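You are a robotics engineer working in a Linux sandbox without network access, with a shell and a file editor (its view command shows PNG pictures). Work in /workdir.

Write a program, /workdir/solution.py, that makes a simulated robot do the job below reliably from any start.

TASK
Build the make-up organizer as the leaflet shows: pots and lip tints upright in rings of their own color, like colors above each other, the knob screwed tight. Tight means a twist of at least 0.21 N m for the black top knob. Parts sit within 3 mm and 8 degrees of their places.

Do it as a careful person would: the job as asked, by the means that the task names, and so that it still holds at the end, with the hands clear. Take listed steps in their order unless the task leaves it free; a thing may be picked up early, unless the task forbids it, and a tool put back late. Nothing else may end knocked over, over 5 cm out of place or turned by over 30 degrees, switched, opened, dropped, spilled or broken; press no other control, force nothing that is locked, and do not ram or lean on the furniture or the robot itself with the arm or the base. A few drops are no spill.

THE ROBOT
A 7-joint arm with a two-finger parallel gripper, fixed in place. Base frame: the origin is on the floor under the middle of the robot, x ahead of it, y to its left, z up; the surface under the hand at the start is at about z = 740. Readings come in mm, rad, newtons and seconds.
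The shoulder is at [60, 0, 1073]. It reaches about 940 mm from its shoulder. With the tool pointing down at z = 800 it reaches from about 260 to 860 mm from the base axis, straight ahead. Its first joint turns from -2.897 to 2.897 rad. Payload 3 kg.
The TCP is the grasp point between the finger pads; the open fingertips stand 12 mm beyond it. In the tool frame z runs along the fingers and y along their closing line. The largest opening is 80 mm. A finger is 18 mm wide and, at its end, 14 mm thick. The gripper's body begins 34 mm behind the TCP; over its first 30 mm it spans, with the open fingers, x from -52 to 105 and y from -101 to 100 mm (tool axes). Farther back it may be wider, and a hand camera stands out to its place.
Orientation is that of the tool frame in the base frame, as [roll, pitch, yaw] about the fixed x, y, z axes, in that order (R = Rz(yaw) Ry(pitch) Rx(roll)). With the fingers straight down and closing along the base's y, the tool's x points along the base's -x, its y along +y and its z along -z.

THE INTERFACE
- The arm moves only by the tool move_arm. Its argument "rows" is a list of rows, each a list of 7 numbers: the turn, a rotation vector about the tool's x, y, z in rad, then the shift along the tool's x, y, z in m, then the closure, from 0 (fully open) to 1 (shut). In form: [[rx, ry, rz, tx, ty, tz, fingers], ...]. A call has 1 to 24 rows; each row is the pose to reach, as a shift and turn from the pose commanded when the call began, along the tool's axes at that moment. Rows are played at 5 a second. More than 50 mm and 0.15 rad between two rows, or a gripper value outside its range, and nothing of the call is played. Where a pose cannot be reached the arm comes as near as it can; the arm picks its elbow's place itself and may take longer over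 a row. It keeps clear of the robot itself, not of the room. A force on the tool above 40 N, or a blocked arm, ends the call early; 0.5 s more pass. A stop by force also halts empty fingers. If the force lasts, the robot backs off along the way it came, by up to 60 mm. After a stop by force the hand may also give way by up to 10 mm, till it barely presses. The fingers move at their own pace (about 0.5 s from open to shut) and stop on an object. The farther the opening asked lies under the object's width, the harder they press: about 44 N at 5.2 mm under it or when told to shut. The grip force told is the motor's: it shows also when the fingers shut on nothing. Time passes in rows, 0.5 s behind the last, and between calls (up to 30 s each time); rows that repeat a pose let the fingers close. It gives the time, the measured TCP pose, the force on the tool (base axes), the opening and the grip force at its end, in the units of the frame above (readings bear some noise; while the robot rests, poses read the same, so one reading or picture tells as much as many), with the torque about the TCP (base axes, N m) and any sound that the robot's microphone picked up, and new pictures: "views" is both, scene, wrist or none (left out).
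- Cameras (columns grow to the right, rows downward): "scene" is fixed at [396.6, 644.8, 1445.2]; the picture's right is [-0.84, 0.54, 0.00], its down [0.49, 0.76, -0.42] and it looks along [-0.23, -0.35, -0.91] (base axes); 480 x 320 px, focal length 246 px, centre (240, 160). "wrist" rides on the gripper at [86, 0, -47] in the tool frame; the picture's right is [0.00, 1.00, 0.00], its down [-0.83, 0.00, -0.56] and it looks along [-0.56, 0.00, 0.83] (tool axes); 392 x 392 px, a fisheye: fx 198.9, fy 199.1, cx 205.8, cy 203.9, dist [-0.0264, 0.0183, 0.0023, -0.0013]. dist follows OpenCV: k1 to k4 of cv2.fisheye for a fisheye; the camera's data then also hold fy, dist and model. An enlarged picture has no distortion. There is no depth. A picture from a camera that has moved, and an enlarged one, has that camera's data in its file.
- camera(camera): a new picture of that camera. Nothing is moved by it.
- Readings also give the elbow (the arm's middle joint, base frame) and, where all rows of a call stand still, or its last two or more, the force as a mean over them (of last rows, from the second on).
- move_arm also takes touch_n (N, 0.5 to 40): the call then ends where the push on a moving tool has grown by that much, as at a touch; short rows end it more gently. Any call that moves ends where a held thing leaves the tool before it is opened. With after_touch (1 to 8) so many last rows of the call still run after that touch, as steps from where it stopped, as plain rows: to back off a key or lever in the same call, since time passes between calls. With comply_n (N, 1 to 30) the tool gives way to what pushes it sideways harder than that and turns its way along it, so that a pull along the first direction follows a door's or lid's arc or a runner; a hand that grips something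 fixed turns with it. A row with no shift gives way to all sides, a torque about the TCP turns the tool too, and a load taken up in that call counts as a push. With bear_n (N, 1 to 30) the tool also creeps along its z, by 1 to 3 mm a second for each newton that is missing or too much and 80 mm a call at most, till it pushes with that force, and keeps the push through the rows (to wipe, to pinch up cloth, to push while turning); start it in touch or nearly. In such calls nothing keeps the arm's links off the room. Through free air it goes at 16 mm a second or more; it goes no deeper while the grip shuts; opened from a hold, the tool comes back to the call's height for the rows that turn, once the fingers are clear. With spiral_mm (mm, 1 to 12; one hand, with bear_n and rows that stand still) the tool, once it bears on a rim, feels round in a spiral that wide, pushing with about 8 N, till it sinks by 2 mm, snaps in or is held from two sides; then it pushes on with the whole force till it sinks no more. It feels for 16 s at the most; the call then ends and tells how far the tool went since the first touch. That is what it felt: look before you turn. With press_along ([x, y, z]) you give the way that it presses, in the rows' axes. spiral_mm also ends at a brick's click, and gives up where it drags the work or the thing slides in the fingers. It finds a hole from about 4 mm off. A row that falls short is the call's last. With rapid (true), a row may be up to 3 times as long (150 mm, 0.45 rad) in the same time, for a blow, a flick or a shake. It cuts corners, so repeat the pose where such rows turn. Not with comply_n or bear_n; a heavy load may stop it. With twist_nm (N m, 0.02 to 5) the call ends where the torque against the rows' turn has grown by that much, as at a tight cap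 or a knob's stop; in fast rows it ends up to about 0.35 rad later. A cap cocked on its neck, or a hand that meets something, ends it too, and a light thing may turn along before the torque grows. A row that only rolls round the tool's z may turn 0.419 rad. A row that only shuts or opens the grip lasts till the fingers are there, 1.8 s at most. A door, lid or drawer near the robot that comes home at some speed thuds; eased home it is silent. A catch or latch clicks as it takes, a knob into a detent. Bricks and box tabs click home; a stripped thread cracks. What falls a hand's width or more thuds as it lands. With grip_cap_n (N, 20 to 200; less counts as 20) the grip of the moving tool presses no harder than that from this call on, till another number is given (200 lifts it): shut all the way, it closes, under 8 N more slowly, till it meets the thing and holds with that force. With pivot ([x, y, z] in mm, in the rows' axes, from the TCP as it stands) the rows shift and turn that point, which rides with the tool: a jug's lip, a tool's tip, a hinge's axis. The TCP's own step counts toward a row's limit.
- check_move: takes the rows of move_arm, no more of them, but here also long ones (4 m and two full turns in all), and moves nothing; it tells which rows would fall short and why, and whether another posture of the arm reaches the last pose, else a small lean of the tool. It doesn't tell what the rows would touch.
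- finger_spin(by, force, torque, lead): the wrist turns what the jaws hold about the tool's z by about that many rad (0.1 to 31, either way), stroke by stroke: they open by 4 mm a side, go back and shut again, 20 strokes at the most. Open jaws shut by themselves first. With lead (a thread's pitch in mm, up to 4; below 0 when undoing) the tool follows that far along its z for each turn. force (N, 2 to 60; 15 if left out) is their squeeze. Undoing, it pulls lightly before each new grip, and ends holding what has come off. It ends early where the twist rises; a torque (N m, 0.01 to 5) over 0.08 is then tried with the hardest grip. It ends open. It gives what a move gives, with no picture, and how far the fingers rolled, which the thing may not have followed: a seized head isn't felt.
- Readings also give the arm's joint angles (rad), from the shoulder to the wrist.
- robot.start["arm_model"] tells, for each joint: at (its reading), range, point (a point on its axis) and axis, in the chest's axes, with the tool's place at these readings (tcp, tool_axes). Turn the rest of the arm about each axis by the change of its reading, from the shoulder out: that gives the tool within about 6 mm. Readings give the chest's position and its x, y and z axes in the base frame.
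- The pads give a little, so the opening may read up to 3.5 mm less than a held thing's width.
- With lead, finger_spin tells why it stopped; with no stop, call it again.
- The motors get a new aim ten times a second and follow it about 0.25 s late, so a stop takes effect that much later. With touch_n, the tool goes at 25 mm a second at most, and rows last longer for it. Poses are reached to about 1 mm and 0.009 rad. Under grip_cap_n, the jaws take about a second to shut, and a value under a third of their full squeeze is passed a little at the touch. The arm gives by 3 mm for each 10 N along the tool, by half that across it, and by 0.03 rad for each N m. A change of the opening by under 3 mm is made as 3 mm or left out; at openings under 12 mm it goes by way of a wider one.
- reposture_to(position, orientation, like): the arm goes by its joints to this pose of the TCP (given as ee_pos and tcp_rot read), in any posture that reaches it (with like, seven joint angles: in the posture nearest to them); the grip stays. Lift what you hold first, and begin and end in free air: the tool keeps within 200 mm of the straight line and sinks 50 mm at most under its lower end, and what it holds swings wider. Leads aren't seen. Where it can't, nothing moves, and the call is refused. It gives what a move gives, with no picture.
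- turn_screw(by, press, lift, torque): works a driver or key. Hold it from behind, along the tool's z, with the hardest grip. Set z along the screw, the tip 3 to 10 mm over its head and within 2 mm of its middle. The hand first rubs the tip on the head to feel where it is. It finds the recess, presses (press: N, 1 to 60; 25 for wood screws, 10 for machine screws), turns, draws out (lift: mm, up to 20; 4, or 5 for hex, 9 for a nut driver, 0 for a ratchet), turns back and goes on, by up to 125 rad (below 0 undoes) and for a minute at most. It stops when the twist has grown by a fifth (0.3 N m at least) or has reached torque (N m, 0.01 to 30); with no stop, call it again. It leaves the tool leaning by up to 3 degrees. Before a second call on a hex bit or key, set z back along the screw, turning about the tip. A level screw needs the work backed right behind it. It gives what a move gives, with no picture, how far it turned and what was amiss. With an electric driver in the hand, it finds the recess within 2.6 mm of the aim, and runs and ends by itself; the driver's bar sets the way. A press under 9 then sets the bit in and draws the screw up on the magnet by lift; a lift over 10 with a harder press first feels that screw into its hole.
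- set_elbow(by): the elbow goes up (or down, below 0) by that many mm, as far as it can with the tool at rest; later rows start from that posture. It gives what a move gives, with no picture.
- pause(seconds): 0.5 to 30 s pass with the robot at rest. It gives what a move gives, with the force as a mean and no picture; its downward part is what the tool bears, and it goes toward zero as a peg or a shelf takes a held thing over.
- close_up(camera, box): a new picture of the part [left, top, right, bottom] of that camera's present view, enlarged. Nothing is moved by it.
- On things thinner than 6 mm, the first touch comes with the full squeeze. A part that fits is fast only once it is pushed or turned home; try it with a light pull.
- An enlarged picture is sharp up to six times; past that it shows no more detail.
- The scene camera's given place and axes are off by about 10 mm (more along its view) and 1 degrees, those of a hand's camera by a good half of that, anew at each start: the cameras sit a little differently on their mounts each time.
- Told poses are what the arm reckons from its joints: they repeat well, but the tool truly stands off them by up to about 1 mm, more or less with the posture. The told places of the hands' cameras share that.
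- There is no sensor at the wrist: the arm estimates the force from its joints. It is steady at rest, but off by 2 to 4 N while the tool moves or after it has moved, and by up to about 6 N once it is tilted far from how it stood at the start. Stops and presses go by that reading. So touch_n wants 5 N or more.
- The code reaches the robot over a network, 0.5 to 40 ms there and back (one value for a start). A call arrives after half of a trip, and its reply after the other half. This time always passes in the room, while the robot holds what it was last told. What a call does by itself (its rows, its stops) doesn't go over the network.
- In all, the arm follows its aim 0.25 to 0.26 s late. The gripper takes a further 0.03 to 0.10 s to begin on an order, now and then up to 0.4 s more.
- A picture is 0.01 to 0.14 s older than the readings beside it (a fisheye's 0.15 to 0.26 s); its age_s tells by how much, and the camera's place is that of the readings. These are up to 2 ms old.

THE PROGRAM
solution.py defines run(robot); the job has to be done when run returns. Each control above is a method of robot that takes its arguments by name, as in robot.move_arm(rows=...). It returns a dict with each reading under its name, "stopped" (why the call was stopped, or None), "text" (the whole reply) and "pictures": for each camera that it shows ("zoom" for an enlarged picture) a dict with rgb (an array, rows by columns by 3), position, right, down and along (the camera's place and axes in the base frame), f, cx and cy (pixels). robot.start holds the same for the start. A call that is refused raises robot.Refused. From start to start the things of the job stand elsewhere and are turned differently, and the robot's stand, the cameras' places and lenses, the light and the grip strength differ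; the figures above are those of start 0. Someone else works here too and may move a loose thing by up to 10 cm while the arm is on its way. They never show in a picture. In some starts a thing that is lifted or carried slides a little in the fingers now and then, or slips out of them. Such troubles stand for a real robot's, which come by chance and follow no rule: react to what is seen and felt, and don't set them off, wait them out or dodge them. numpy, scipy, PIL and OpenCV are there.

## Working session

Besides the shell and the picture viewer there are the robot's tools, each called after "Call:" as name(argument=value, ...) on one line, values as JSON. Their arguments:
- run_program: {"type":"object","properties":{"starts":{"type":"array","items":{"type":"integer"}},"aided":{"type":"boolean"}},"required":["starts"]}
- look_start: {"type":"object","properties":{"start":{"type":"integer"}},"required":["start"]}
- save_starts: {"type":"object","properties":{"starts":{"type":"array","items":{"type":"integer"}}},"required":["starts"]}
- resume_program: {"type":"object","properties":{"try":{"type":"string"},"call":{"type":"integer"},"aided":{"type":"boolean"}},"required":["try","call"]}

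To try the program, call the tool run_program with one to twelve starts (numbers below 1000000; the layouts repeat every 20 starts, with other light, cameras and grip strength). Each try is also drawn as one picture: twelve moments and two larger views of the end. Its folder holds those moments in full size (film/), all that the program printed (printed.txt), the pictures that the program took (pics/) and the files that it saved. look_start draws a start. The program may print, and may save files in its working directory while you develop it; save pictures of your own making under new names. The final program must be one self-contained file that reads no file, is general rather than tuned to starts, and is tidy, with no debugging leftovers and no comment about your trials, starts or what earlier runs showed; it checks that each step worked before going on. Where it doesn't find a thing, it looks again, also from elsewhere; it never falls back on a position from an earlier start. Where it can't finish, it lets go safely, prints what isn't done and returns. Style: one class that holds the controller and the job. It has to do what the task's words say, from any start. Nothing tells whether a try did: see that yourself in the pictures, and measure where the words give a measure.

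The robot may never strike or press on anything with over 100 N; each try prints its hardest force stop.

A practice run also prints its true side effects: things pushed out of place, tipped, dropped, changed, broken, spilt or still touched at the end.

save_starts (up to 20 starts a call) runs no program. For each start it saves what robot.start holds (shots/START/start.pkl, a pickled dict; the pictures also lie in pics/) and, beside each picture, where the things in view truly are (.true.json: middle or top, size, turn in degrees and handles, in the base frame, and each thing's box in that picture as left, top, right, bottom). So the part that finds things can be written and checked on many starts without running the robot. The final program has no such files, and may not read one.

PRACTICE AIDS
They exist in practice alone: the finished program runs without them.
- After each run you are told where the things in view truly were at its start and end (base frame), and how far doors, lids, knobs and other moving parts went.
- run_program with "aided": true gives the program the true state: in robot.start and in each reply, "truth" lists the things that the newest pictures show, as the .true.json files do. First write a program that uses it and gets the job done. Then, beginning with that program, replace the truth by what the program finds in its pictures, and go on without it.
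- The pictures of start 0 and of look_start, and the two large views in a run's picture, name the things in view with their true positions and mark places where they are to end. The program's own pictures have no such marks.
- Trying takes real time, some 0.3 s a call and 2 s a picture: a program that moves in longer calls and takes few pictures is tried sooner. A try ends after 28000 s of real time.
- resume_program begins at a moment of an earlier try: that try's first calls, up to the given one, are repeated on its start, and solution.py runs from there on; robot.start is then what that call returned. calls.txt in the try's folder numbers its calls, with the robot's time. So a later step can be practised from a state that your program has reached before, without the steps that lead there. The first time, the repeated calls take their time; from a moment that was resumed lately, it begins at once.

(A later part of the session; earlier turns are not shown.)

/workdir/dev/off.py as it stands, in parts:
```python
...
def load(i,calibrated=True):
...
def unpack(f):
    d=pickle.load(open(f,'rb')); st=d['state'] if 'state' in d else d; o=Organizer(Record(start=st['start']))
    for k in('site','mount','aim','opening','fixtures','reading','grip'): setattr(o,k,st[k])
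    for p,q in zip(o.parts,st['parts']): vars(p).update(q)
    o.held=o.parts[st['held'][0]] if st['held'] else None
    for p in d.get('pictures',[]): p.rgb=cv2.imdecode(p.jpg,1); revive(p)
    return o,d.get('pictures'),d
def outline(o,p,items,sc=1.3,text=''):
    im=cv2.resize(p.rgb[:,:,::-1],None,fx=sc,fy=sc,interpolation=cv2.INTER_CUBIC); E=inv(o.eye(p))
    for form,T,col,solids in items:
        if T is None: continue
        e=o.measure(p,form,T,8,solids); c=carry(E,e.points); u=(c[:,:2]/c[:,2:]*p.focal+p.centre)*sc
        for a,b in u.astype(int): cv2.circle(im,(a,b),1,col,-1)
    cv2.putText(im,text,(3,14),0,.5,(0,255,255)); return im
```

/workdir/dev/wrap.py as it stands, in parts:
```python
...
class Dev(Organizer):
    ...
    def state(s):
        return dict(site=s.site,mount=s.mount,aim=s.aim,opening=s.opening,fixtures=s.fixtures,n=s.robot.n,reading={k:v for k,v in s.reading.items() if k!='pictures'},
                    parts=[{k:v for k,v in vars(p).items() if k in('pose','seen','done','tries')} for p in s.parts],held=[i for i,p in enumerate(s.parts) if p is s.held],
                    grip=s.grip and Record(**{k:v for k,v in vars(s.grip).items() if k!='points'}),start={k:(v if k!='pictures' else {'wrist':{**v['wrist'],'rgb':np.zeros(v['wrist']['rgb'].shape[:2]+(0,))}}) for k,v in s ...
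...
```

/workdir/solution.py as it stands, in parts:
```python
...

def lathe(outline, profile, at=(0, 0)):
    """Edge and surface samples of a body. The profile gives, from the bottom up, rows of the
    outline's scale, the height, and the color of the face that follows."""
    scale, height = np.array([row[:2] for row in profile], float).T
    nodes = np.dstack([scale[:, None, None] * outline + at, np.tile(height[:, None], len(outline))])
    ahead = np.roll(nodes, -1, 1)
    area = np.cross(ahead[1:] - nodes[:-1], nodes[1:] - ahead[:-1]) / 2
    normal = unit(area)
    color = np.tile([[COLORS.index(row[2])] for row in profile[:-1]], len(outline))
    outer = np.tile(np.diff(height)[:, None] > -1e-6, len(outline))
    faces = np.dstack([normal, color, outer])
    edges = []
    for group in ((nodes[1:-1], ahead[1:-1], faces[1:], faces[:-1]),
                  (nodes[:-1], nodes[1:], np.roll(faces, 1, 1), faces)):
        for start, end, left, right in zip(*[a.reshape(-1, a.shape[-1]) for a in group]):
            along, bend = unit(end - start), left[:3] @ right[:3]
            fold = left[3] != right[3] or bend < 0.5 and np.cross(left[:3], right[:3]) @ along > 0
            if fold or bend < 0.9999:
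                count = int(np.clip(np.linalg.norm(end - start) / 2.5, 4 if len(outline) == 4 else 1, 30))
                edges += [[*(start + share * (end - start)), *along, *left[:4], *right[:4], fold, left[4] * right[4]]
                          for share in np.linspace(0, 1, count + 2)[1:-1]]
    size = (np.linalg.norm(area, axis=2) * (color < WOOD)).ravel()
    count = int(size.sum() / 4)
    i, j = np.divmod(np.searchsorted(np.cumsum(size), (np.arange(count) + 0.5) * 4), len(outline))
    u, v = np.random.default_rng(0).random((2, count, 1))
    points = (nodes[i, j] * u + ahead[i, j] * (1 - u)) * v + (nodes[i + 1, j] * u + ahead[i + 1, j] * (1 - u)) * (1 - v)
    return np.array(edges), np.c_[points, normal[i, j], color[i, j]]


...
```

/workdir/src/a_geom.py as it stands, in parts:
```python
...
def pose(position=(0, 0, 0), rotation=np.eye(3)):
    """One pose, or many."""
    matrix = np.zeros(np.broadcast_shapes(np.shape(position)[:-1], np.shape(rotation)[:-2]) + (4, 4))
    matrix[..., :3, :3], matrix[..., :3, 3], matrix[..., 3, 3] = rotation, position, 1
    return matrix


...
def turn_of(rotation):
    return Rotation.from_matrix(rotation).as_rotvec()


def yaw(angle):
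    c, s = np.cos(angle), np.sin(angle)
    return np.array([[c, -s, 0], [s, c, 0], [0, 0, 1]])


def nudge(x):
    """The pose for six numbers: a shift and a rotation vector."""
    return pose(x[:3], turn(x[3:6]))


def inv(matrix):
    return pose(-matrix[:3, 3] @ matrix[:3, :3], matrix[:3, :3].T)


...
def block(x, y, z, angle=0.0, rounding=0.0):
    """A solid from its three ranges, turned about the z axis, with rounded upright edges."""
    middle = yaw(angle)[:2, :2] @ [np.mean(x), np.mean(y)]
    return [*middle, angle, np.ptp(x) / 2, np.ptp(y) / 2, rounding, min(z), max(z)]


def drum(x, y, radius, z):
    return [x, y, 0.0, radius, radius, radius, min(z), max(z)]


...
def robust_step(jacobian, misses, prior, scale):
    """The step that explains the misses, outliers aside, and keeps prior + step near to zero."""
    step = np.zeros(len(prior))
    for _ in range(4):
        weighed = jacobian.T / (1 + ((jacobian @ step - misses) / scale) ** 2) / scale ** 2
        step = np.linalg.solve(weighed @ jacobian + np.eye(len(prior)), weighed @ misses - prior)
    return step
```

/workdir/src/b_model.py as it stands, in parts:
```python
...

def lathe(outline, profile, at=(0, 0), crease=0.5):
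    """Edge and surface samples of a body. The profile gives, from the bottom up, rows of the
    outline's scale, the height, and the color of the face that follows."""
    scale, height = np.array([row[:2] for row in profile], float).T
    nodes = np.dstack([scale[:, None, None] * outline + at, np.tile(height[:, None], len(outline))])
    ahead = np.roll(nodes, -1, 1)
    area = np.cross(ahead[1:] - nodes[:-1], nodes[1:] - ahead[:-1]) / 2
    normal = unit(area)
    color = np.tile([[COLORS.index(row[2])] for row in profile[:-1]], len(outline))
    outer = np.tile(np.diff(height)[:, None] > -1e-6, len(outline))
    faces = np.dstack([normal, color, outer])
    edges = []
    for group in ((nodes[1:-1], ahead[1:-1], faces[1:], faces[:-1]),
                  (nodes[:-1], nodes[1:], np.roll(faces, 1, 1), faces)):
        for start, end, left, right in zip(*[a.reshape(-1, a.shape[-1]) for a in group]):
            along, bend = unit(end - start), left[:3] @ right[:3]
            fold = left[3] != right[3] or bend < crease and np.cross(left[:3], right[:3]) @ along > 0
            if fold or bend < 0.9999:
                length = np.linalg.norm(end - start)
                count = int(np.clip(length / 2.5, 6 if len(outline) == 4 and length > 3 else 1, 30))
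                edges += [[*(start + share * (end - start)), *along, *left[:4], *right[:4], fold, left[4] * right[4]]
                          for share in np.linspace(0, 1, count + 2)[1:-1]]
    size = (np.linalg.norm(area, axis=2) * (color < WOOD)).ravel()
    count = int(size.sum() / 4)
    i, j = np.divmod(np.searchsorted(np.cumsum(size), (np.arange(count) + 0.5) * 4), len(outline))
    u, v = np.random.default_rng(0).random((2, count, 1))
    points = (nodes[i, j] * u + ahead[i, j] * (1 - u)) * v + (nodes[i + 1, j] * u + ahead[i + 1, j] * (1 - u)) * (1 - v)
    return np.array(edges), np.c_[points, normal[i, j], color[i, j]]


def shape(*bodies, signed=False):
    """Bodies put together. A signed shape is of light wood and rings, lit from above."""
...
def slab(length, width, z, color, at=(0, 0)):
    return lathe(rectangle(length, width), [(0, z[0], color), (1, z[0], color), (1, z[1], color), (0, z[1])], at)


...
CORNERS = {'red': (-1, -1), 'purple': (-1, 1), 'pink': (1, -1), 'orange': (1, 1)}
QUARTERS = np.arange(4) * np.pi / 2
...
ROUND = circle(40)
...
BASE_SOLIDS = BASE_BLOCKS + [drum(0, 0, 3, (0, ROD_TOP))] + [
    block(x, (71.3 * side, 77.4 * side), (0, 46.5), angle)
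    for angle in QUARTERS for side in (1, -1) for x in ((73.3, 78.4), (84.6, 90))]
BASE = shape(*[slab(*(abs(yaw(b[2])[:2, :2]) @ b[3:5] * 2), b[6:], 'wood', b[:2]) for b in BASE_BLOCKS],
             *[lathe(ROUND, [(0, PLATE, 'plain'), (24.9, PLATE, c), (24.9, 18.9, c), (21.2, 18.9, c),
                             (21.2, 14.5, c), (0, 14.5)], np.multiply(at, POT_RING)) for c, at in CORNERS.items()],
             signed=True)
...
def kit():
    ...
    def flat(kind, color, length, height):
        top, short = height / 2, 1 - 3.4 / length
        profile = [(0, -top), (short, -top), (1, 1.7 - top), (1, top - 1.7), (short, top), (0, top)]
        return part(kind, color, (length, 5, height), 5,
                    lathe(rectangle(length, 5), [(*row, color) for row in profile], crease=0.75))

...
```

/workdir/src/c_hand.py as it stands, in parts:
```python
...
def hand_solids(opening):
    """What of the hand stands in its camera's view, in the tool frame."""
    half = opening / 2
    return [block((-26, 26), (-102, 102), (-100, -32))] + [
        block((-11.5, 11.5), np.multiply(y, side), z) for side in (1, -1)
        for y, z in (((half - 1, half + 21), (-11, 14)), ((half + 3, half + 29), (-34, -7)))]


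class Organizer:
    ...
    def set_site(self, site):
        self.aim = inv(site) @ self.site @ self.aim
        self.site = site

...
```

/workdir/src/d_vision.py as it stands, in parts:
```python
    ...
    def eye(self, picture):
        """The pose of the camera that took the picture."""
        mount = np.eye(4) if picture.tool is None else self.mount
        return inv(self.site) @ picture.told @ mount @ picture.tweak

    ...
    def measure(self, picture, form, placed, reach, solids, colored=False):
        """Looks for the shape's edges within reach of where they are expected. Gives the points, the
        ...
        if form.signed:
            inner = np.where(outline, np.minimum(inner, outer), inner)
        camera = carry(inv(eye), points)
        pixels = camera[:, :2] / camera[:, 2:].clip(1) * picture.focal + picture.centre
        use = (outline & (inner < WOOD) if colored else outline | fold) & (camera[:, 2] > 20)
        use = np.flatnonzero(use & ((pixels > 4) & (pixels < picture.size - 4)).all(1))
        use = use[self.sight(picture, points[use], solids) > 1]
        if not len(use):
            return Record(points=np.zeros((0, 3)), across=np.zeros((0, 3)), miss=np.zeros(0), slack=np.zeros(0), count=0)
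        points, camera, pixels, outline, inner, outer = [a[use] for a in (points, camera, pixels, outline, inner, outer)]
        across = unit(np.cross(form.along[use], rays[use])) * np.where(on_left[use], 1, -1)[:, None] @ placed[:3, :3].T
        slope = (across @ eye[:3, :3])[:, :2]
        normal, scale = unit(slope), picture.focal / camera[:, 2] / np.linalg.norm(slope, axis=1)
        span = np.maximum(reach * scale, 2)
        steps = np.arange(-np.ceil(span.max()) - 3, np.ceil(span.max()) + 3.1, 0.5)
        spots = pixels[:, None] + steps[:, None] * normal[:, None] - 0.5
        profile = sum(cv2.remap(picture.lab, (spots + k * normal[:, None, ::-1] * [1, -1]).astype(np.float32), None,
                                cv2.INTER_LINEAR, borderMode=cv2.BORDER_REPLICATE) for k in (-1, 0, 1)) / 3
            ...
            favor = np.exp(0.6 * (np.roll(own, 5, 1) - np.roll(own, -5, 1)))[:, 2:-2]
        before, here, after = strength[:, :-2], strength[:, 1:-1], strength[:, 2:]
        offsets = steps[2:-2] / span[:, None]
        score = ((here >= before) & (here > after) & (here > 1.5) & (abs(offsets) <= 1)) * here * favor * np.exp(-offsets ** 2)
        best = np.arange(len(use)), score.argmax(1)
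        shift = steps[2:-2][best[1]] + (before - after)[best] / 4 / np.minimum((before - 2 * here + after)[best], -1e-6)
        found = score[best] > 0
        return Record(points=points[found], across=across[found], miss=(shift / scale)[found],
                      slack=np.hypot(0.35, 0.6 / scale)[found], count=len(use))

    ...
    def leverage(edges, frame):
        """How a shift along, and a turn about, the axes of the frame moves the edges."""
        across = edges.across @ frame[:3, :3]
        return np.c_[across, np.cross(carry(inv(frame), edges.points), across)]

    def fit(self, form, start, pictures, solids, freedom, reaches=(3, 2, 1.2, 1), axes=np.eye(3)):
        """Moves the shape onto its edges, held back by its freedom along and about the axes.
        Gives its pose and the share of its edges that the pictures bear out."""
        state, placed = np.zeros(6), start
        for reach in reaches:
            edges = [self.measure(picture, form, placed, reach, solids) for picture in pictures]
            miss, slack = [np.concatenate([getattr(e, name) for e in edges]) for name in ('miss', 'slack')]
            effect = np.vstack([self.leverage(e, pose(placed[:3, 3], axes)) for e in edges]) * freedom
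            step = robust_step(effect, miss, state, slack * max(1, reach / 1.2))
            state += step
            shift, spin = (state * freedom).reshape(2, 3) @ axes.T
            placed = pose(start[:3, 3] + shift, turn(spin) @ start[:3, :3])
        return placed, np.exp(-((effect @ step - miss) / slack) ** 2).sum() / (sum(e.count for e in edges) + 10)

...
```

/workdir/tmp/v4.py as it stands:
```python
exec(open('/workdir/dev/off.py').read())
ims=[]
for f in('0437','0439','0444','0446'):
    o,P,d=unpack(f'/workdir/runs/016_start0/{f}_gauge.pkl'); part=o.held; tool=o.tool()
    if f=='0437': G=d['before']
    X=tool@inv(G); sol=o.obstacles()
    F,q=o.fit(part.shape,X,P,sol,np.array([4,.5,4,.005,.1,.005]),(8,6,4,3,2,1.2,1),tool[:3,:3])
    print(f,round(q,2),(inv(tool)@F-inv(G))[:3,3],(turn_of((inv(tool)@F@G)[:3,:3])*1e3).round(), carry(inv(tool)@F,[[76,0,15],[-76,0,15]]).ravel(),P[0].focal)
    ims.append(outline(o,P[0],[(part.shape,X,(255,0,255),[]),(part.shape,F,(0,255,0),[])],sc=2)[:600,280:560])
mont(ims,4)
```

View /workdir/tmp/a.png

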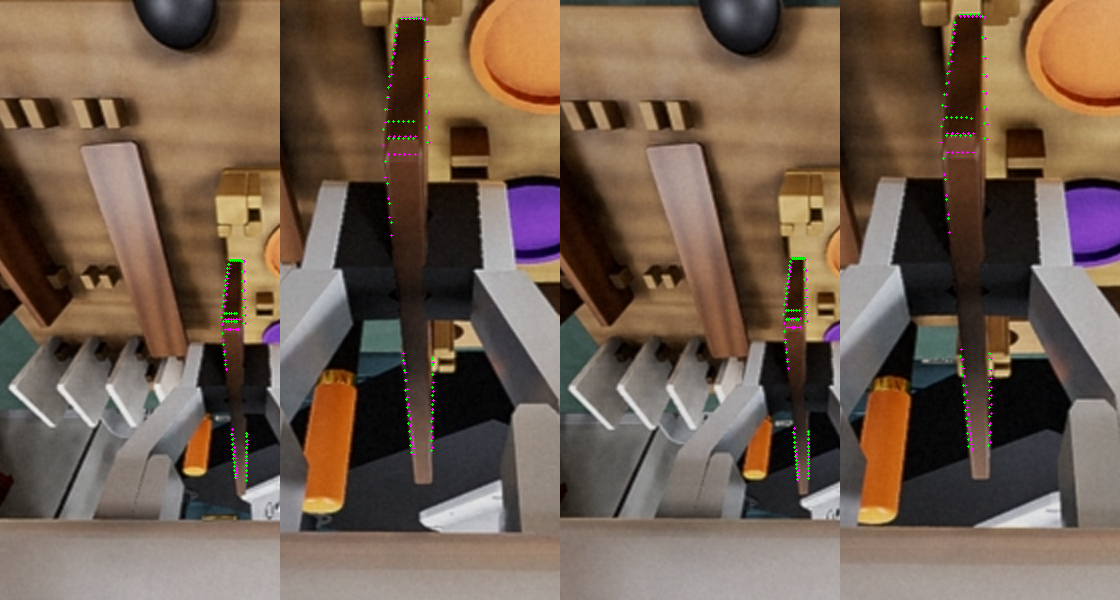

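```bash
cd /workdir && python - <<'E'
p='src/b_model.py'; s=open(p).read()
s=s.replace("def lathe(outline, profile, at=(0, 0), crease=0.5):","def lathe(outline, profile, at=(0, 0)):")
s=s.replace("""            fold = left[3] != right[3] or bend < crease and""","""            sharp = bend < 0.5 or bend < 0.75 and abs(left[2] * right[2]) < 0.01 < max(abs(left[0]), abs(right[0])) - 0.9
            fold = left[3] != right[3] or sharp and""")
s=s.replace("sharp = bend < 0.5 or bend < 0.75 and abs(left[2] * right[2]) < 0.01 < max(abs(left[0]), abs(right[0])) - 0.9","sharp = bend < (0.75 if min(abs(left[2]), abs(right[2])) < 0.1 else 0.5)")
s=s.replace(", crease=0.75))","))")
open(p,'w').write(s)
p='src/c_hand.py'; s=open(p).read()
s=s.replace("block((-26, 26), (-102, 102), (-100, -32))","block((-23, 23), (-102, 102), (-100, -34.5))")
open(p,'w').write(s)
p='src/d_vision.py'; s=open(p).read()
s=s.replace("""            return Record(points=np.zeros((0, 3)), across=np.zeros((0, 3)), miss=np.zeros(0), slack=np.zeros(0), count=0)
""","""            none = np.zeros((0, 3))
            return Record(points=none, across=none, miss=none[:, 0], slack=none[:, 0], outline=none[:, 0], count=0)
""")
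s=s.replace("slack=np.hypot(0.35, 0.6 / scale)[found], count=len(use))","slack=np.hypot(0.35, 0.6 / scale)[found], outline=outline[found], count=len(use))")
s=s.replace("""        state, placed = np.zeros(6), start
""","""        state, placed = np.zeros(7), start
""")
s=s.replace("""            effect = np.vstack([self.leverage(e, pose(placed[:3, 3], axes)) for e in edges]) * freedom
            step = robust_step(effect, miss, state, slack * max(1, reach / 1.2))
            state += step
            shift, spin = (state * freedom).reshape(2, 3) @ axes.T
""","""            effect = np.vstack([np.c_[self.leverage(e, pose(placed[:3, 3], axes)) * freedom, 0.05 * e.outline] for e in edges])
            step = robust_step(effect, miss, state, slack * max(1, reach / 1.2))
            state[:6] += step[:6]
            shift, spin = (state[:6] * freedom).reshape(2, 3) @ axes.T
""")
open(p,'w').write(s)
E
sed -i 's/(8,6,4,3,2,1.2,1)/(4,3,2,1.2,1)/; s/for f in(.*/for f in("0437","0439","0444","0446","0451","0453","0462","0464"):/; s/mont(ims,4)/mont(ims[:4],4)/' tmp/v4.py; python tmp/v4.py; sed -i 's/0.05 \* e.outline/0.3 * e.outline/' src/d_vision.py; python tmp/v4.py
```

```text
0437 0.75 [ 1.11 -0.38 -1.78] [ 4. -4.  1.] [  35.83   -0.28   -5.29 -116.17   -0.37   -5.46] 124.0
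0439 0.76 [ 1.37 -0.07 -2.09] [ 6. -6.  2.] [  36.13    0.15   -5.41 -115.87   -0.11   -5.96] 245.1
0444 0.75 [ 1.8  -0.04 -3.19] [  5. -16.  -1.] [  36.69   -0.01   -5.77 -115.29    0.09   -7.8 ] 124.4
0446 0.73 [ 1.84 -0.17 -2.24] [ 6. -5.  3.] [  36.57    0.12   -5.69 -115.43   -0.29   -5.98] 244.2
0451 0.77 [ 1.16 -0.31 -2.03] [ 4. -7.  1.] [  35.92   -0.14   -5.32 -116.07   -0.36   -5.93] 124.9
0453 0.73 [ 1.65 -0.24 -2.3 ] [ 6. -5.  2.] [  36.39    0.     -5.72 -115.61   -0.3    -6.06] 244.8
0462 0.77 [ 1.18 -0.15 -2.39] [ 4. -7. -0.] [  35.95   -0.12   -5.65 -116.04   -0.07   -6.32] 124.4
0464 0.73 [ 1.41 -0.14 -2.23] [ 5. -3.  1.] [  36.13    0.01   -5.79 -115.87   -0.15   -5.86] 244.8
0437 0.76 [ 2.86 -0.19 -4.1 ] [  3. -13.  -2.] [  37.72   -0.26   -6.9  -114.27   -0.02   -8.48] 124.0
0439 0.76 [ 1.93 -0.09 -2.48] [ 4. -5.  1.] [  36.67    0.03   -5.9  -115.33   -0.11   -6.24] 245.1
0444 0.8 [ 2.78 -0.05 -3.83] [  3. -13.  -1.] [  37.64   -0.11   -6.6  -114.35    0.11   -8.25] 124.4
0446 0.73 [ 2.21 -0.19 -2.54] [ 4. -5.  2.] [  36.95    0.03   -5.98 -115.05   -0.29   -6.3 ] 244.2
0451 0.8 [ 1.93 -0.33 -2.58] [ 2. -5.  0.] [  36.67   -0.28   -5.99 -115.33   -0.33   -6.35] 124.9
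0453 0.73 [ 2.17 -0.24 -2.63] [ 4. -3.  1.] [  36.89   -0.09   -6.15 -115.11   -0.27   -6.29] 244.8
0462 0.78 [ 1.97 -0.15 -2.88] [ 2. -5. -1.] [  36.7    -0.21   -6.31 -115.3    -0.04   -6.65] 124.4
0464 0.73 [ 1.77 -0.15 -2.49] [ 3. -2.  1.] [  36.48   -0.05   -6.09 -115.52   -0.14   -6.07] 244.8
```

View /workdir/tmp/a.png

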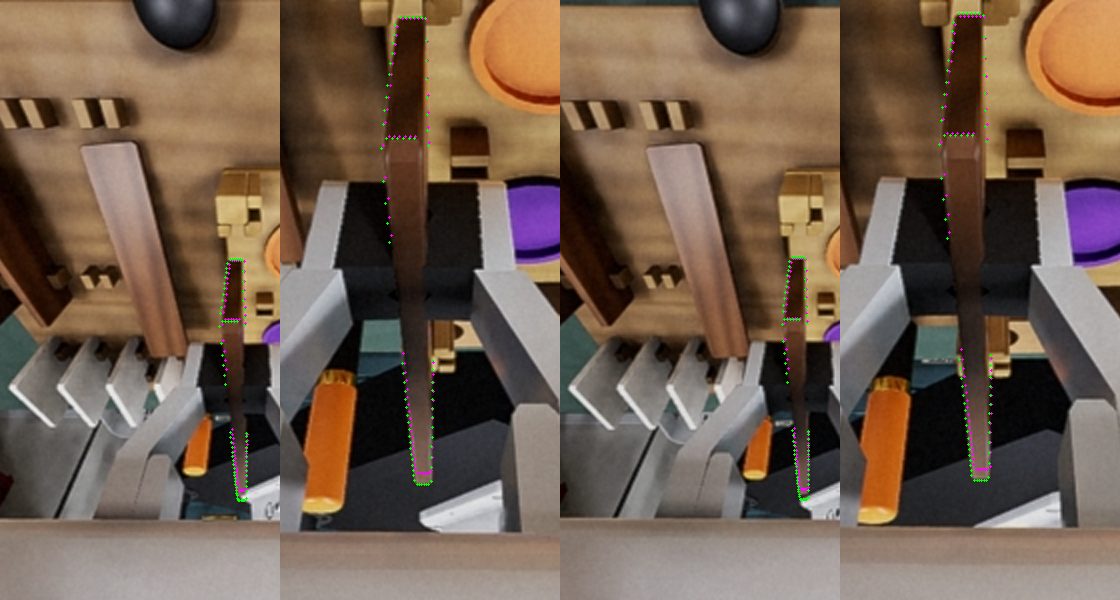

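```bash
cd /workdir && sed -i 's/0.3 \* e.outline/0.1 * e.outline/' src/d_vision.py; cat > tmp/v5.py <<'E'
exec(open('/workdir/dev/off.py').read())
def cal(o,pictures,sc,bias,reaches=(3,2,1.5,1.2,1.2,1.2)):
    freedom = np.r_[9, 9, 9, 0.003, 0.003, 0.05, 6, 6, 8, 0.01, 0.01, 0.01, [0.3, 0.3, 0.3, 1e-3, 1e-3, 1e-3] * len(pictures)]
    state, site, mount = np.zeros(len(freedom)+3), o.site, o.mount
    for reach in reaches:
        edges = [o.measure(p, BASE, np.eye(4), reach, BASE_SOLIDS) for p in pictures]
        effect = np.vstack([np.c_[o.leverage(e, np.eye(4)), np.kron(np.r_[1, np.eye(len(pictures))[k]], -o.leverage(e, o.eye(p)))] for k, (e, p) in enumerate(zip(edges, pictures))]) * freedom
        ex=np.vstack([np.c_[(e.across*e.points)[:,:2].sum(1)*sc,(e.across*e.points)[:,2]*sc,bias*e.outline*np.sqrt(e.slack**2-.35**2)/.6] for e in edges])
        effect=np.c_[effect,ex]
        miss, slack = [np.concatenate([getattr(e, name) for e in edges]) for name in ('miss', 'slack')]
        st=robust_step(effect, miss, state, slack * max(1, reach / 1.2)); state[:-3]+=st[:-3]
        changes = [nudge(x) for x in (state[:-3] * freedom).reshape(-1, 6)]
        o.set_site(site @ changes[0]); o.mount = mount @ changes[1]
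        for picture, tweak in zip(pictures, changes[2:]): picture.tweak = tweak
    print(len(pictures),sc,bias,'site',o.site[:3,3],(turn_of(o.site[:3,:3])*1e3).round(1),'mount',o.mount[:3,3],(turn_of(o.mount[:3,:3])*1e3).round(1),'scale%',st[-3:-1]*sc*100,'bias px',round(st[-1]*bias,2))
for extra in((),('0439_gauge','0437_gauge','0404_gauge','0398_confirm','0431_confirm','0491_confirm','1031_gauge')):
  for allp in (7,22):
    for sc,bias in((0,0),(0,.5),(.02,0),(.02,.5)):
        o,P,d=unpack('/workdir/runs/016_start0/0079_survey.pkl'); P=P[:allp]
        for f in extra: P+=unpack(f'/workdir/runs/016_start0/{f}.pkl')[1]
        cal(o,P,sc,bias)
E
python tmp/v5.py
```

```text
7 0 0 site [427.71 426.66 751.31] [ -4.2  -0.  786.7] mount [ 5.29 -0.72  0.47] [ 2.6 -1.4 -2.9] scale% [0. 0.] bias px 0.0
7 0 0.5 site [427.71 426.66 751.3 ] [ -4.2  -0.1 786.8] mount [ 5.28 -0.72  0.43] [ 2.6 -1.4 -3. ] scale% [0. 0.] bias px 0.02
7 0.02 0 site [427.71 426.64 751.31] [ -4.3  -0.1 786.3] mount [ 5.31 -1.08  2.98] [ 1.7 -1.7 -2.6] scale% [-0.79 -1.17] bias px 0.0
7 0.02 0.5 site [427.71 426.64 751.3 ] [ -4.3  -0.1 786.3] mount [ 5.32 -1.08  2.99] [ 1.7 -1.8 -2.5] scale% [-0.79 -1.17] bias px 0.0
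22 0 0 site [427.7  426.68 751.13] [ -4.2   0.3 784.7] mount [ 5.7  -0.84  0.56] [ 2.3 -3.3 -1.5] scale% [0. 0.] bias px 0.0
22 0 0.5 site [427.7  426.68 751.16] [ -4.2   0.3 784.7] mount [ 5.71 -0.82  0.6 ] [ 2.4 -3.4 -1.5] scale% [0. 0.] bias px -0.05
22 0.02 0 site [427.73 426.57 751.66] [ -4.2   0.1 784.7] mount [ 5.62 -0.84  2.27] [ 2.  -3.3 -1.6] scale% [-0.66 -1.18] bias px 0.0
22 0.02 0.5 site [427.73 426.57 751.69] [ -4.2   0.1 784.7] mount [ 5.64 -0.84  2.26] [ 2.  -3.4 -1.6] scale% [-0.63 -1.19] bias px -0.04
14 0 0 site [428.02 426.74 752.12] [ -3.8   0.2 784.6] mount [ 5.35 -0.61  0.44] [ 3.4 -3.  -1.3] scale% [0. 0.] bias px 0.0
14 0 0.5 site [428.03 426.74 752.1 ] [ -3.8   0.2 784.6] mount [ 5.34 -0.62  0.42] [ 3.4 -3.  -1.3] scale% [0. 0.] bias px 0.03
14 0.02 0 site [427.52 426.83 751.11] [ -4.5   0.5 784.1] mount [ 5.74 -0.98  4.6 ] [ 2.7 -2.8 -0.8] scale% [-1.17 -1.45] bias px 0.0
14 0.02 0.5 site [427.53 426.83 751.09] [ -4.5   0.5 784.2] mount [ 5.73 -0.99  4.6 ] [ 2.7 -2.7 -0.8] scale% [-1.18 -1.45] bias px 0.02
29 0 0 site [427.91 426.69 751.63] [ -3.8   0.4 784.5] mount [ 5.53 -0.8   0.62] [ 2.5 -3.5 -1.5] scale% [0. 0.] bias px 0.0
29 0 0.5 site [427.91 426.69 751.64] [ -3.9   0.4 784.5] mount [ 5.54 -0.79  0.65] [ 2.5 -3.6 -1.5] scale% [0. 0.] bias px -0.04
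29 0.02 0 site [427.71 426.71 751.87] [ -3.8   0.4 784.4] mount [ 5.69 -0.65  2.73] [ 2.4 -3.5 -1.3] scale% [-0.78 -1.23] bias px 0.0
29 0.02 0.5 site [427.71 426.71 751.89] [ -3.8   0.5 784.4] mount [ 5.7  -0.66  2.73] [ 2.4 -3.6 -1.3] scale% [-0.77 -1.23] bias px -0.03
```

```bash
cd /workdir && cat dev/e3.py | head -30; cat > tmp/v6.py <<'E'
exec(open('/workdir/dev/off.py').read())
exec(open('/workdir/tmp/v5.py').read().split('for extra')[0].split('\n',1)[1])
for i in range(0,20,2):
    o,P,st,B=load(i); print(i,B[:3,3].round(1),end=' '); cal(o,list(P.values()),.02,0)
E
python tmp/v6.py
```

```text
def run(robot):
    a=Arm(robot); B,yaw=board_from_truth(robot.start['truth']); B=B@pose([-65.5,-198,0],np.eye(3))
    def view(name,tgt,dist,psi,lean,zooms):
        R=down(yaw+psi,lean); X=(B@[*tgt,1])[:3]
        p=X-dist*(R@[-0.56,0,0.83])-R@[86,0,-47]
        r=a.go(pose(p,R),hold=2)
        if np.abs(a.err()[0]).max()>2: print(name,a.err(),r['joint angles']); a.cmd=a.meas()
        pic=a.shot(name)
        for i,(t,h) in enumerate(zooms):
            u=np.clip(project(pic,(B@[*t,1])[:3])[0],h,392-h)
            z=a.shot(name+'_%d'%i,[u[0]-h,u[1]-h,u[0]+h,u[1]+h])
    C=(0,0,20)
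    view('a',C,290,0,0.25,[(C,75),((140,0,0),90)])
    view('b',C,290,-np.pi/2,0,[(C,75),((140,0,0),70)])
    view('c',C,290,np.pi/2,0,[(C,75),((140,0,0),70)])
    view('d',C,290,np.pi*0.9,-0.1,[(C,75)])
    view('e',(-100,-230,0),300,np.pi/2,0.2,[((-100,-230,0),110)])
    view('f',(-100,-230,0),300,0,0.3,[((-100,-230,0),110)])
    view('g',(-150,100,0),300,0,0.4,[((-150,100,0),110)])
    pickle.dump((a.shots,robot.start,B),open('shots.pkl','wb'))
0 [427.7 427.2 752. ] 10 0.02 0 site [427.92 426.57 751.97] [ -4.7  -0.4 784.5] mount [ 5.76 -0.57  1.62] [ 2.3 -3.3 -1.2] scale% [-0.55 -0.72] bias px 0.0
2 [392.2 462.4 752. ] 10 0.02 0 site [392.   463.72 750.29] [  1.6  -0.7 784.9] mount [-2.15  1.27  7.61] [1.2 1.6 5.5] scale% [-0.84 -0.95] bias px 0.0
4 [ 654.5 -100.5  752. ] 10 0.02 0 site [654.85 -99.2  751.13] [ 1.1 -0.8 -0.7] mount [-4.46  4.05  8.48] [13.5 -5.8 -8.7] scale% [-0.64 -0.86] bias px 0.0
6 [356.9 427.2 752. ] 10 0.02 0 site [357.44 427.83 749.92] [ -1.6  -1.1 784.2] mount [-0.73 -3.1   3.58] [-4.5  0.2 -5.7] scale% [-0.44 -0.63] bias px 0.0
8 [356.9 497.9 752. ] 10 0.02 0 site [357.31 498.54 751.13] [ -0.2   0.3 784.8] mount [ 3.29 -5.83 -5.28] [ 3.9  0.4 -1.1] scale% [-0.68 -0.91] bias px 0.0
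10 [498.4 497.9 752. ] 10 0.02 0 site [497.81 498.65 750.38] [ -0.1   0.3 784.3] mount [ -6.35   1.58 -12.27] [  5.8  -5.8 -13.8] scale% [-0.49 -0.85] bias px 0.0
12 [533.7 391.9 752. ] 10 0.02 0 site [534.42 392.21 751.21] [  1.9  -3.3 781.5] mount [ -0.19   3.9  -11.95] [-1.8  0.6 -0.6] scale% [-0.78 -0.9 ] bias px 0.0
14 [463.2 462.4 752. ] 10 0.02 0 site [463.57 463.32 750.36] [  0.1  -1.1 783.4] mount [ 0.34  1.76 -6.36] [-7.1 -1.1  1. ] scale% [-0.78 -0.93] bias px 0.0
16 [392.2 462.4 752. ] 10 0.02 0 site [392.63 462.87 749.58] [ -1.5  -1.  785.1] mount [ 0.22 -1.79  4.04] [ 0.8 -7.2 -5.7] scale% [-0.6  -0.77] bias px 0.0
18 [392.2 462.4 752. ] 10 0.02 0 site [392.9  462.55 750.56] [ -0.8  -0.3 783.7] mount [ 0.25  3.52 -4.64] [ 1.1  3.7 -6.2] scale% [-0.68 -0.95] bias px 0.0
```

```bash
cd /workdir && cat > tmp/v7.py <<'E'
exec(open('/workdir/dev/off.py').read())
from scipy.spatial import cKDTree
import scipy.sparse as sp
M=dict(half=89.6,plate=13.9,ten=7,tenz=87.3,pin=76.85,pout=89.4,pz=46.1,bin=3.2,bout=13.3,bz=66.1,c0=60.5,c1=71.7,cy0=3.15,cy1=7.65,cz=26.1,rc=42.1,ro=24.7,ri=21.05,rz=18.75,rf=14.4)
def mk(m):
    m=Record(**m)
    B=[block((-m.half,m.half),(-m.half,m.half),(0,m.plate)),block((-m.ten,m.ten),(-m.ten,m.ten),(0,m.tenz))]+[block(x,y,(0,top),a) for a in QUARTERS for x,y,top in(((m.pin,m.pout),(m.pin,m.pout),m.pz),((m.bin,m.bout),(m.bin,m.bout),m.bz),((m.c0,m.c1),(m.cy0,m.cy1),m.cz),((m.c0,m.c1),(-m.cy1,-m.cy0),m.cz))]
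    return shape(*[slab(*(abs(yaw(b[2])[:2,:2])@b[3:5]*2),b[6:],'wood',b[:2]) for b in B],*[lathe(ROUND,[(0,m.plate,'plain'),(m.ro,m.plate,c),(m.ro,m.rz,c),(m.ri,m.rz,c),(m.ri,m.rf,c),(0,m.rf)],np.multiply(at,m.rc)) for c,at in CORNERS.items()],signed=True)
D=[]
for i in range(20):
    o,P,st,B=load(i); P=list(P.values())
    for p in P: del p.rgb; p.likeness=None
    D.append(Record(o=o,P=P,site=o.site,mount=o.mount,state=np.zeros(12+6*len(P))))
names=list(M)
for it,reach in enumerate((2,1.5,1.2,1.2,1.2)):
    F=mk(M); tree=cKDTree(F.points); dP=[]
    for k in names:
        G=mk({**M,k:M[k]+1e-3}); assert len(G.points)==len(F.points),k; dP.append((G.points-F.points)/1e-3)
    dP=np.array(dP); H=np.eye(len(M))/4; g=np.zeros(len(M)); sub=[]; sups=[]
    for d in D:
        o=d.o; freedom=np.r_[9,9,.7,.003,.003,.05,6,6,8,.01,.01,.01,[.4,.4,.4,1e-3,1e-3,1e-3]*len(d.P)]
        E=[o.measure(p,F,np.eye(4),reach,BASE_SOLIDS) for p in d.P]
        A=np.vstack([np.c_[o.leverage(e,np.eye(4)),np.kron(np.r_[1,np.eye(len(d.P))[k]],-o.leverage(e,o.eye(p)))] for k,(e,p) in enumerate(zip(E,d.P))])*freedom
        J=np.vstack([(dP[:,tree.query(e.points)[1]]*e.across).sum(2).T for e in E if len(e.points)])
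        miss,slack=[np.concatenate([getattr(e,n) for e in E]) for n in('miss','slack')]
        w=1/(1+(miss/slack/max(1,reach/1.2))**2)/slack**2; sups.append(np.exp(-(miss/slack)**2).sum()/sum(e.count for e in E))
        prior=d.state.copy(); prior[2]=(o.site[2,3]-752)/.7; prior[[0,1,5]]=0
        prior[6:12]=np.r_[o.mount[:3,3],turn_of(o.mount[:3,:3])]/freedom[6:12]
        Haa=(A.T*w)@A+np.eye(len(freedom)); Hab=(A.T*w)@J; ga=(A.T*w)@miss-prior
        S=np.linalg.solve(Haa,np.c_[Hab,ga]); H+=(J.T*w)@J-Hab.T@S[:,:-1]; g+=(J.T*w)@miss-Hab.T@S[:,-1]; sub.append((S,freedom))
    x=np.linalg.solve(H,g)
    for k,v in zip(names,x): M[k]+=v
    for d,(S,freedom) in zip(D,sub):
        d.state+=S[:,-1]-S[:,:-1]@x; ch=[nudge(v) for v in (d.state*freedom).reshape(-1,6)]
        d.o.set_site(d.site@ch[0]); d.o.mount=d.mount@ch[1]
        for p,t in zip(d.P,ch[2:]): p.tweak=t
    print(round(np.mean(sups),3),{k:round(float(v),2) for k,v in M.items()},flush=True)
print('z',np.array([d.o.site[2,3]-752 for d in D])); print('mount',np.mean([d.o.mount[:3,3] for d in D],0),np.std([d.o.mount[:3,3] for d in D],0))
E
python tmp/v7.py
```

```text
0.514 {'half': 89.59, 'plate': 13.23, 'ten': 6.55, 'tenz': 85.68, 'pin': 76.84, 'pout': 89.4, 'pz': 44.85, 'bin': 3.17, 'bout': 13.26, 'bz': 64.95, 'c0': 60.41, 'c1': 71.7, 'cy0': 3.05, 'cy1': 7.67, 'cz': 25.0, 'rc': 42.01, 'ro': 24.75, 'ri': 21.16, 'rz': 17.65, 'rf': 14.4}
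0.827 {'half': 89.59, 'plate': 13.23, 'ten': 6.55, 'tenz': 85.68, 'pin': 76.64, 'pout': 89.4, 'pz': 44.6, 'bin': 3.19, 'bout': 13.43, 'bz': 64.83, 'c0': 60.31, 'c1': 71.7, 'cy0': 3.23, 'cy1': 7.64, 'cz': 24.63, 'rc': 41.93, 'ro': 24.82, 'ri': 21.13, 'rz': 17.44, 'rf': 14.4}
0.887 {'half': 89.59, 'plate': 13.23, 'ten': 6.55, 'tenz': 85.68, 'pin': 76.63, 'pout': 89.4, 'pz': 44.62, 'bin': 3.33, 'bout': 13.26, 'bz': 64.66, 'c0': 60.3, 'c1': 71.7, 'cy0': 3.27, 'cy1': 7.63, 'cz': 24.63, 'rc': 41.92, 'ro': 24.83, 'ri': 21.13, 'rz': 17.47, 'rf': 14.4}
0.899 {'half': 89.59, 'plate': 13.23, 'ten': 6.55, 'tenz': 85.68, 'pin': 76.64, 'pout': 89.4, 'pz': 44.68, 'bin': 3.16, 'bout': 13.46, 'bz': 64.99, 'c0': 60.31, 'c1': 71.7, 'cy0': 3.26, 'cy1': 7.63, 'cz': 24.69, 'rc': 41.93, 'ro': 24.83, 'ri': 21.14, 'rz': 17.53, 'rf': 14.4}
0.884 {'half': 89.59, 'plate': 13.23, 'ten': 6.55, 'tenz': 85.68, 'pin': 76.64, 'pout': 89.4, 'pz': 44.68, 'bin': 3.32, 'bout': 13.27, 'bz': 64.73, 'c0': 60.31, 'c1': 71.7, 'cy0': 3.27, 'cy1': 7.63, 'cz': 24.69, 'rc': 41.92, 'ro': 24.83, 'ri': 21.13, 'rz': 17.52, 'rf': 14.4}
z [ 0.46  0.1  -0.09 -0.12  0.1  -0.07 -0.11 -0.03  0.1  -0.12 -0.09  0.19 -0.15  0.11 -0.05 -0.22 -0.17  0.09 -0.04  0.08]
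mount [-0.62 -0.52  3.58] [2.71 3.14 7.8 ]
```

```bash
cd /workdir && cat > tmp/v8.py <<'E'
exec(open('/workdir/tmp/v7.py').read().split('D=[]')[0])
F=mk(M)
for k in M:
    G=mk({**M,k:M[k]+1e-3}); print(k,len(G.points),np.abs((G.points-F.points)/1e-3).max().round(2),end='; ')
E
python tmp/v8.py
```

```text
half 1488 1.0; plate 1488 1.0; ten 1488 1.0; tenz 1488 1.0; pin 1488 1.0; pout 1488 1.0; pz 1488 1.0; bin 1488 1.0; bout 1488 1.0; bz 1488 1.0; c0 1488 1.0; c1 1488 1.0; cy0 1488 1.0; cy1 1488 1.0; cz 1488 1.0; rc 1488 1.0; ro 1488 1.0; ri 1488 1.0; rz 1488 1.0; rf 1488 1.0; 
```

```bash
cd /workdir && sed -i 's/    x=np.linalg.solve(H,g)/    x=np.linalg.solve(H,g); print("x",x.round(2).tolist(),"sd",np.sqrt(np.diag(np.linalg.inv(H))).round(3).tolist(),abs(dP).max())/; s/for i in range(20):/for i in range(1,20,2):/; s/(2,1.5,1.2,1.2,1.2)/(2,1.5,1.2,1.2)/' tmp/v7.py && python tmp/v7.py
```

```text
x [0.04, -0.49, -0.45, -1.41, 0.03, 0.0, -1.05, -0.03, -0.01, -0.93, -0.06, -0.0, -0.11, 0.03, -0.92, -0.07, 0.07, 0.11, -0.91, 0.0] sd [0.05, 0.408, 0.026, 0.402, 0.045, 2.0, 0.404, 0.025, 0.017, 0.402, 0.036, 2.0, 0.015, 0.013, 0.405, 0.024, 0.015, 0.017, 0.407, 2.0] 1.0000000000331966
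0.512 {'half': 89.64, 'plate': 13.41, 'ten': 6.55, 'tenz': 85.89, 'pin': 76.88, 'pout': 89.4, 'pz': 45.05, 'bin': 3.17, 'bout': 13.29, 'bz': 65.17, 'c0': 60.44, 'c1': 71.7, 'cy0': 3.04, 'cy1': 7.68, 'cz': 25.18, 'rc': 42.03, 'ro': 24.77, 'ri': 21.16, 'rz': 17.84, 'rf': 14.4}
x [0.0, 0.0, 0.0, 0.0, -0.22, 0.0, -0.26, 0.15, -0.02, -0.36, -0.13, 0.0, 0.17, -0.04, -0.35, -0.11, 0.06, -0.04, -0.21, 0.0] sd [2.0, 2.0, 2.0, 2.0, 0.047, 2.0, 0.43, 0.039, 0.024, 0.429, 0.038, 2.0, 0.021, 0.017, 0.432, 0.025, 0.016, 0.016, 0.433, 2.0] 1.0000000000047748
0.815 {'half': 89.64, 'plate': 13.41, 'ten': 6.55, 'tenz': 85.89, 'pin': 76.65, 'pout': 89.4, 'pz': 44.79, 'bin': 3.32, 'bout': 13.27, 'bz': 64.81, 'c0': 60.31, 'c1': 71.7, 'cy0': 3.21, 'cy1': 7.64, 'cz': 24.83, 'rc': 41.93, 'ro': 24.83, 'ri': 21.13, 'rz': 17.64, 'rf': 14.4}
x [0.0, 0.0, 0.0, 0.0, 0.0, 0.0, -0.05, -0.15, 0.17, 0.21, 0.01, 0.0, 0.03, 0.0, -0.07, 0.0, 0.01, 0.0, -0.05, 0.0] sd [2.0, 2.0, 2.0, 2.0, 0.048, 2.0, 0.432, 0.047, 0.041, 0.432, 0.038, 2.0, 0.024, 0.017, 0.433, 0.025, 0.016, 0.016, 0.434, 2.0] 1.0000000000047748
0.893 {'half': 89.64, 'plate': 13.41, 'ten': 6.55, 'tenz': 85.89, 'pin': 76.65, 'pout': 89.4, 'pz': 44.74, 'bin': 3.17, 'bout': 13.44, 'bz': 65.03, 'c0': 60.32, 'c1': 71.7, 'cy0': 3.24, 'cy1': 7.65, 'cz': 24.77, 'rc': 41.93, 'ro': 24.84, 'ri': 21.13, 'rz': 17.59, 'rf': 14.4}
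x [0.0, 0.0, 0.0, 0.0, -0.01, 0.0, -0.03, 0.15, -0.17, -0.26, -0.01, 0.0, 0.01, -0.01, -0.04, -0.01, -0.0, -0.0, -0.03, 0.0] sd [2.0, 2.0, 2.0, 2.0, 0.048, 2.0, 0.431, 0.036, 0.019, 0.428, 0.038, 2.0, 0.024, 0.017, 0.432, 0.025, 0.016, 0.016, 0.433, 2.0] 1.0000000000047748
0.883 {'half': 89.64, 'plate': 13.41, 'ten': 6.55, 'tenz': 85.89, 'pin': 76.64, 'pout': 89.4, 'pz': 44.71, 'bin': 3.32, 'bout': 13.28, 'bz': 64.77, 'c0': 60.31, 'c1': 71.7, 'cy0': 3.25, 'cy1': 7.64, 'cz': 24.73, 'rc': 41.93, 'ro': 24.84, 'ri': 21.13, 'rz': 17.56, 'rf': 14.4}
z [ 0.09 -0.14 -0.06 -0.04 -0.13  0.19  0.11 -0.23  0.09  0.08]
mount [-0.72 -1.44  8.07] [1.91 2.93 5.39]
```

```bash
cd /workdir && python - <<'E'
s=open('tmp/v7.py').read()
s=s.replace("    return shape(*[slab","    global SOL; SOL=B+[drum(0,0,3,(0,113))]+[block(x,(70.6*side,m.pin*side),(0,m.pz),a) for a in QUARTERS for side in(1,-1) for x in((72.8,77.8),(84,m.pout))]\n    return shape(*[slab")
s=s.replace("reach,BASE_SOLIDS)","reach,SOL)").replace('print("x",x.round(2).tolist(),"sd",np.sqrt(np.diag(np.linalg.inv(H))).round(3).tolist(),abs(dP).max())','').replace("range(1,20,2)","range(20)").replace("(2,1.5,1.2,1.2)","(2,1.5,1.2,1.2,1.0)")
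open('tmp/v7.py','w').write(s)
E
python tmp/v7.py; grep -h "rail\|divider\|pot\|tier" runs/008_start0/printed.txt | head -12 | cut -c1-220
```

```text
0.473 {'half': 89.71, 'plate': 13.16, 'ten': 6.63, 'tenz': 86.04, 'pin': 76.98, 'pout': 89.39, 'pz': 45.01, 'bin': 3.11, 'bout': 13.31, 'bz': 65.19, 'c0': 60.46, 'c1': 71.6, 'cy0': 3.05, 'cy1': 7.67, 'cz': 24.99, 'rc': 42.04, 'ro': 24.76, 'ri': 21.18, 'rz': 17.67, 'rf': 14.4}
0.727 {'half': 89.72, 'plate': 13.02, 'ten': 6.59, 'tenz': 85.87, 'pin': 77.02, 'pout': 89.38, 'pz': 44.96, 'bin': 3.1, 'bout': 13.33, 'bz': 65.15, 'c0': 60.45, 'c1': 71.62, 'cy0': 3.05, 'cy1': 7.67, 'cz': 24.91, 'rc': 42.05, 'ro': 24.77, 'ri': 21.18, 'rz': 17.59, 'rf': 14.4}
0.765 {'half': 89.71, 'plate': 12.91, 'ten': 6.57, 'tenz': 85.78, 'pin': 77.01, 'pout': 89.36, 'pz': 44.91, 'bin': 3.1, 'bout': 13.34, 'bz': 65.12, 'c0': 60.44, 'c1': 71.61, 'cy0': 3.06, 'cy1': 7.68, 'cz': 24.85, 'rc': 42.04, 'ro': 24.78, 'ri': 21.18, 'rz': 17.53, 'rf': 14.4}
0.767 {'half': 89.71, 'plate': 12.86, 'ten': 6.57, 'tenz': 85.76, 'pin': 77.0, 'pout': 89.36, 'pz': 44.9, 'bin': 3.1, 'bout': 13.34, 'bz': 65.11, 'c0': 60.43, 'c1': 71.61, 'cy0': 3.06, 'cy1': 7.68, 'cz': 24.84, 'rc': 42.04, 'ro': 24.78, 'ri': 21.18, 'rz': 17.52, 'rf': 14.4}
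0.768 {'half': 89.71, 'plate': 12.85, 'ten': 6.56, 'tenz': 85.75, 'pin': 77.0, 'pout': 89.35, 'pz': 44.9, 'bin': 3.1, 'bout': 13.34, 'bz': 65.12, 'c0': 60.43, 'c1': 71.61, 'cy0': 3.06, 'cy1': 7.68, 'cz': 24.85, 'rc': 42.03, 'ro': 24.78, 'ri': 21.18, 'rz': 17.52, 'rf': 14.4}
z [ 0.42  0.05 -0.17  0.05  0.14  0.16 -0.06  0.03  0.14 -0.15 -0.06  0.14 -0.03  0.09 -0.26 -0.31 -0.14  0.05 -0.13  0.07]
mount [-0.57 -0.23  2.86] [2.65 3.1  7.81]
```

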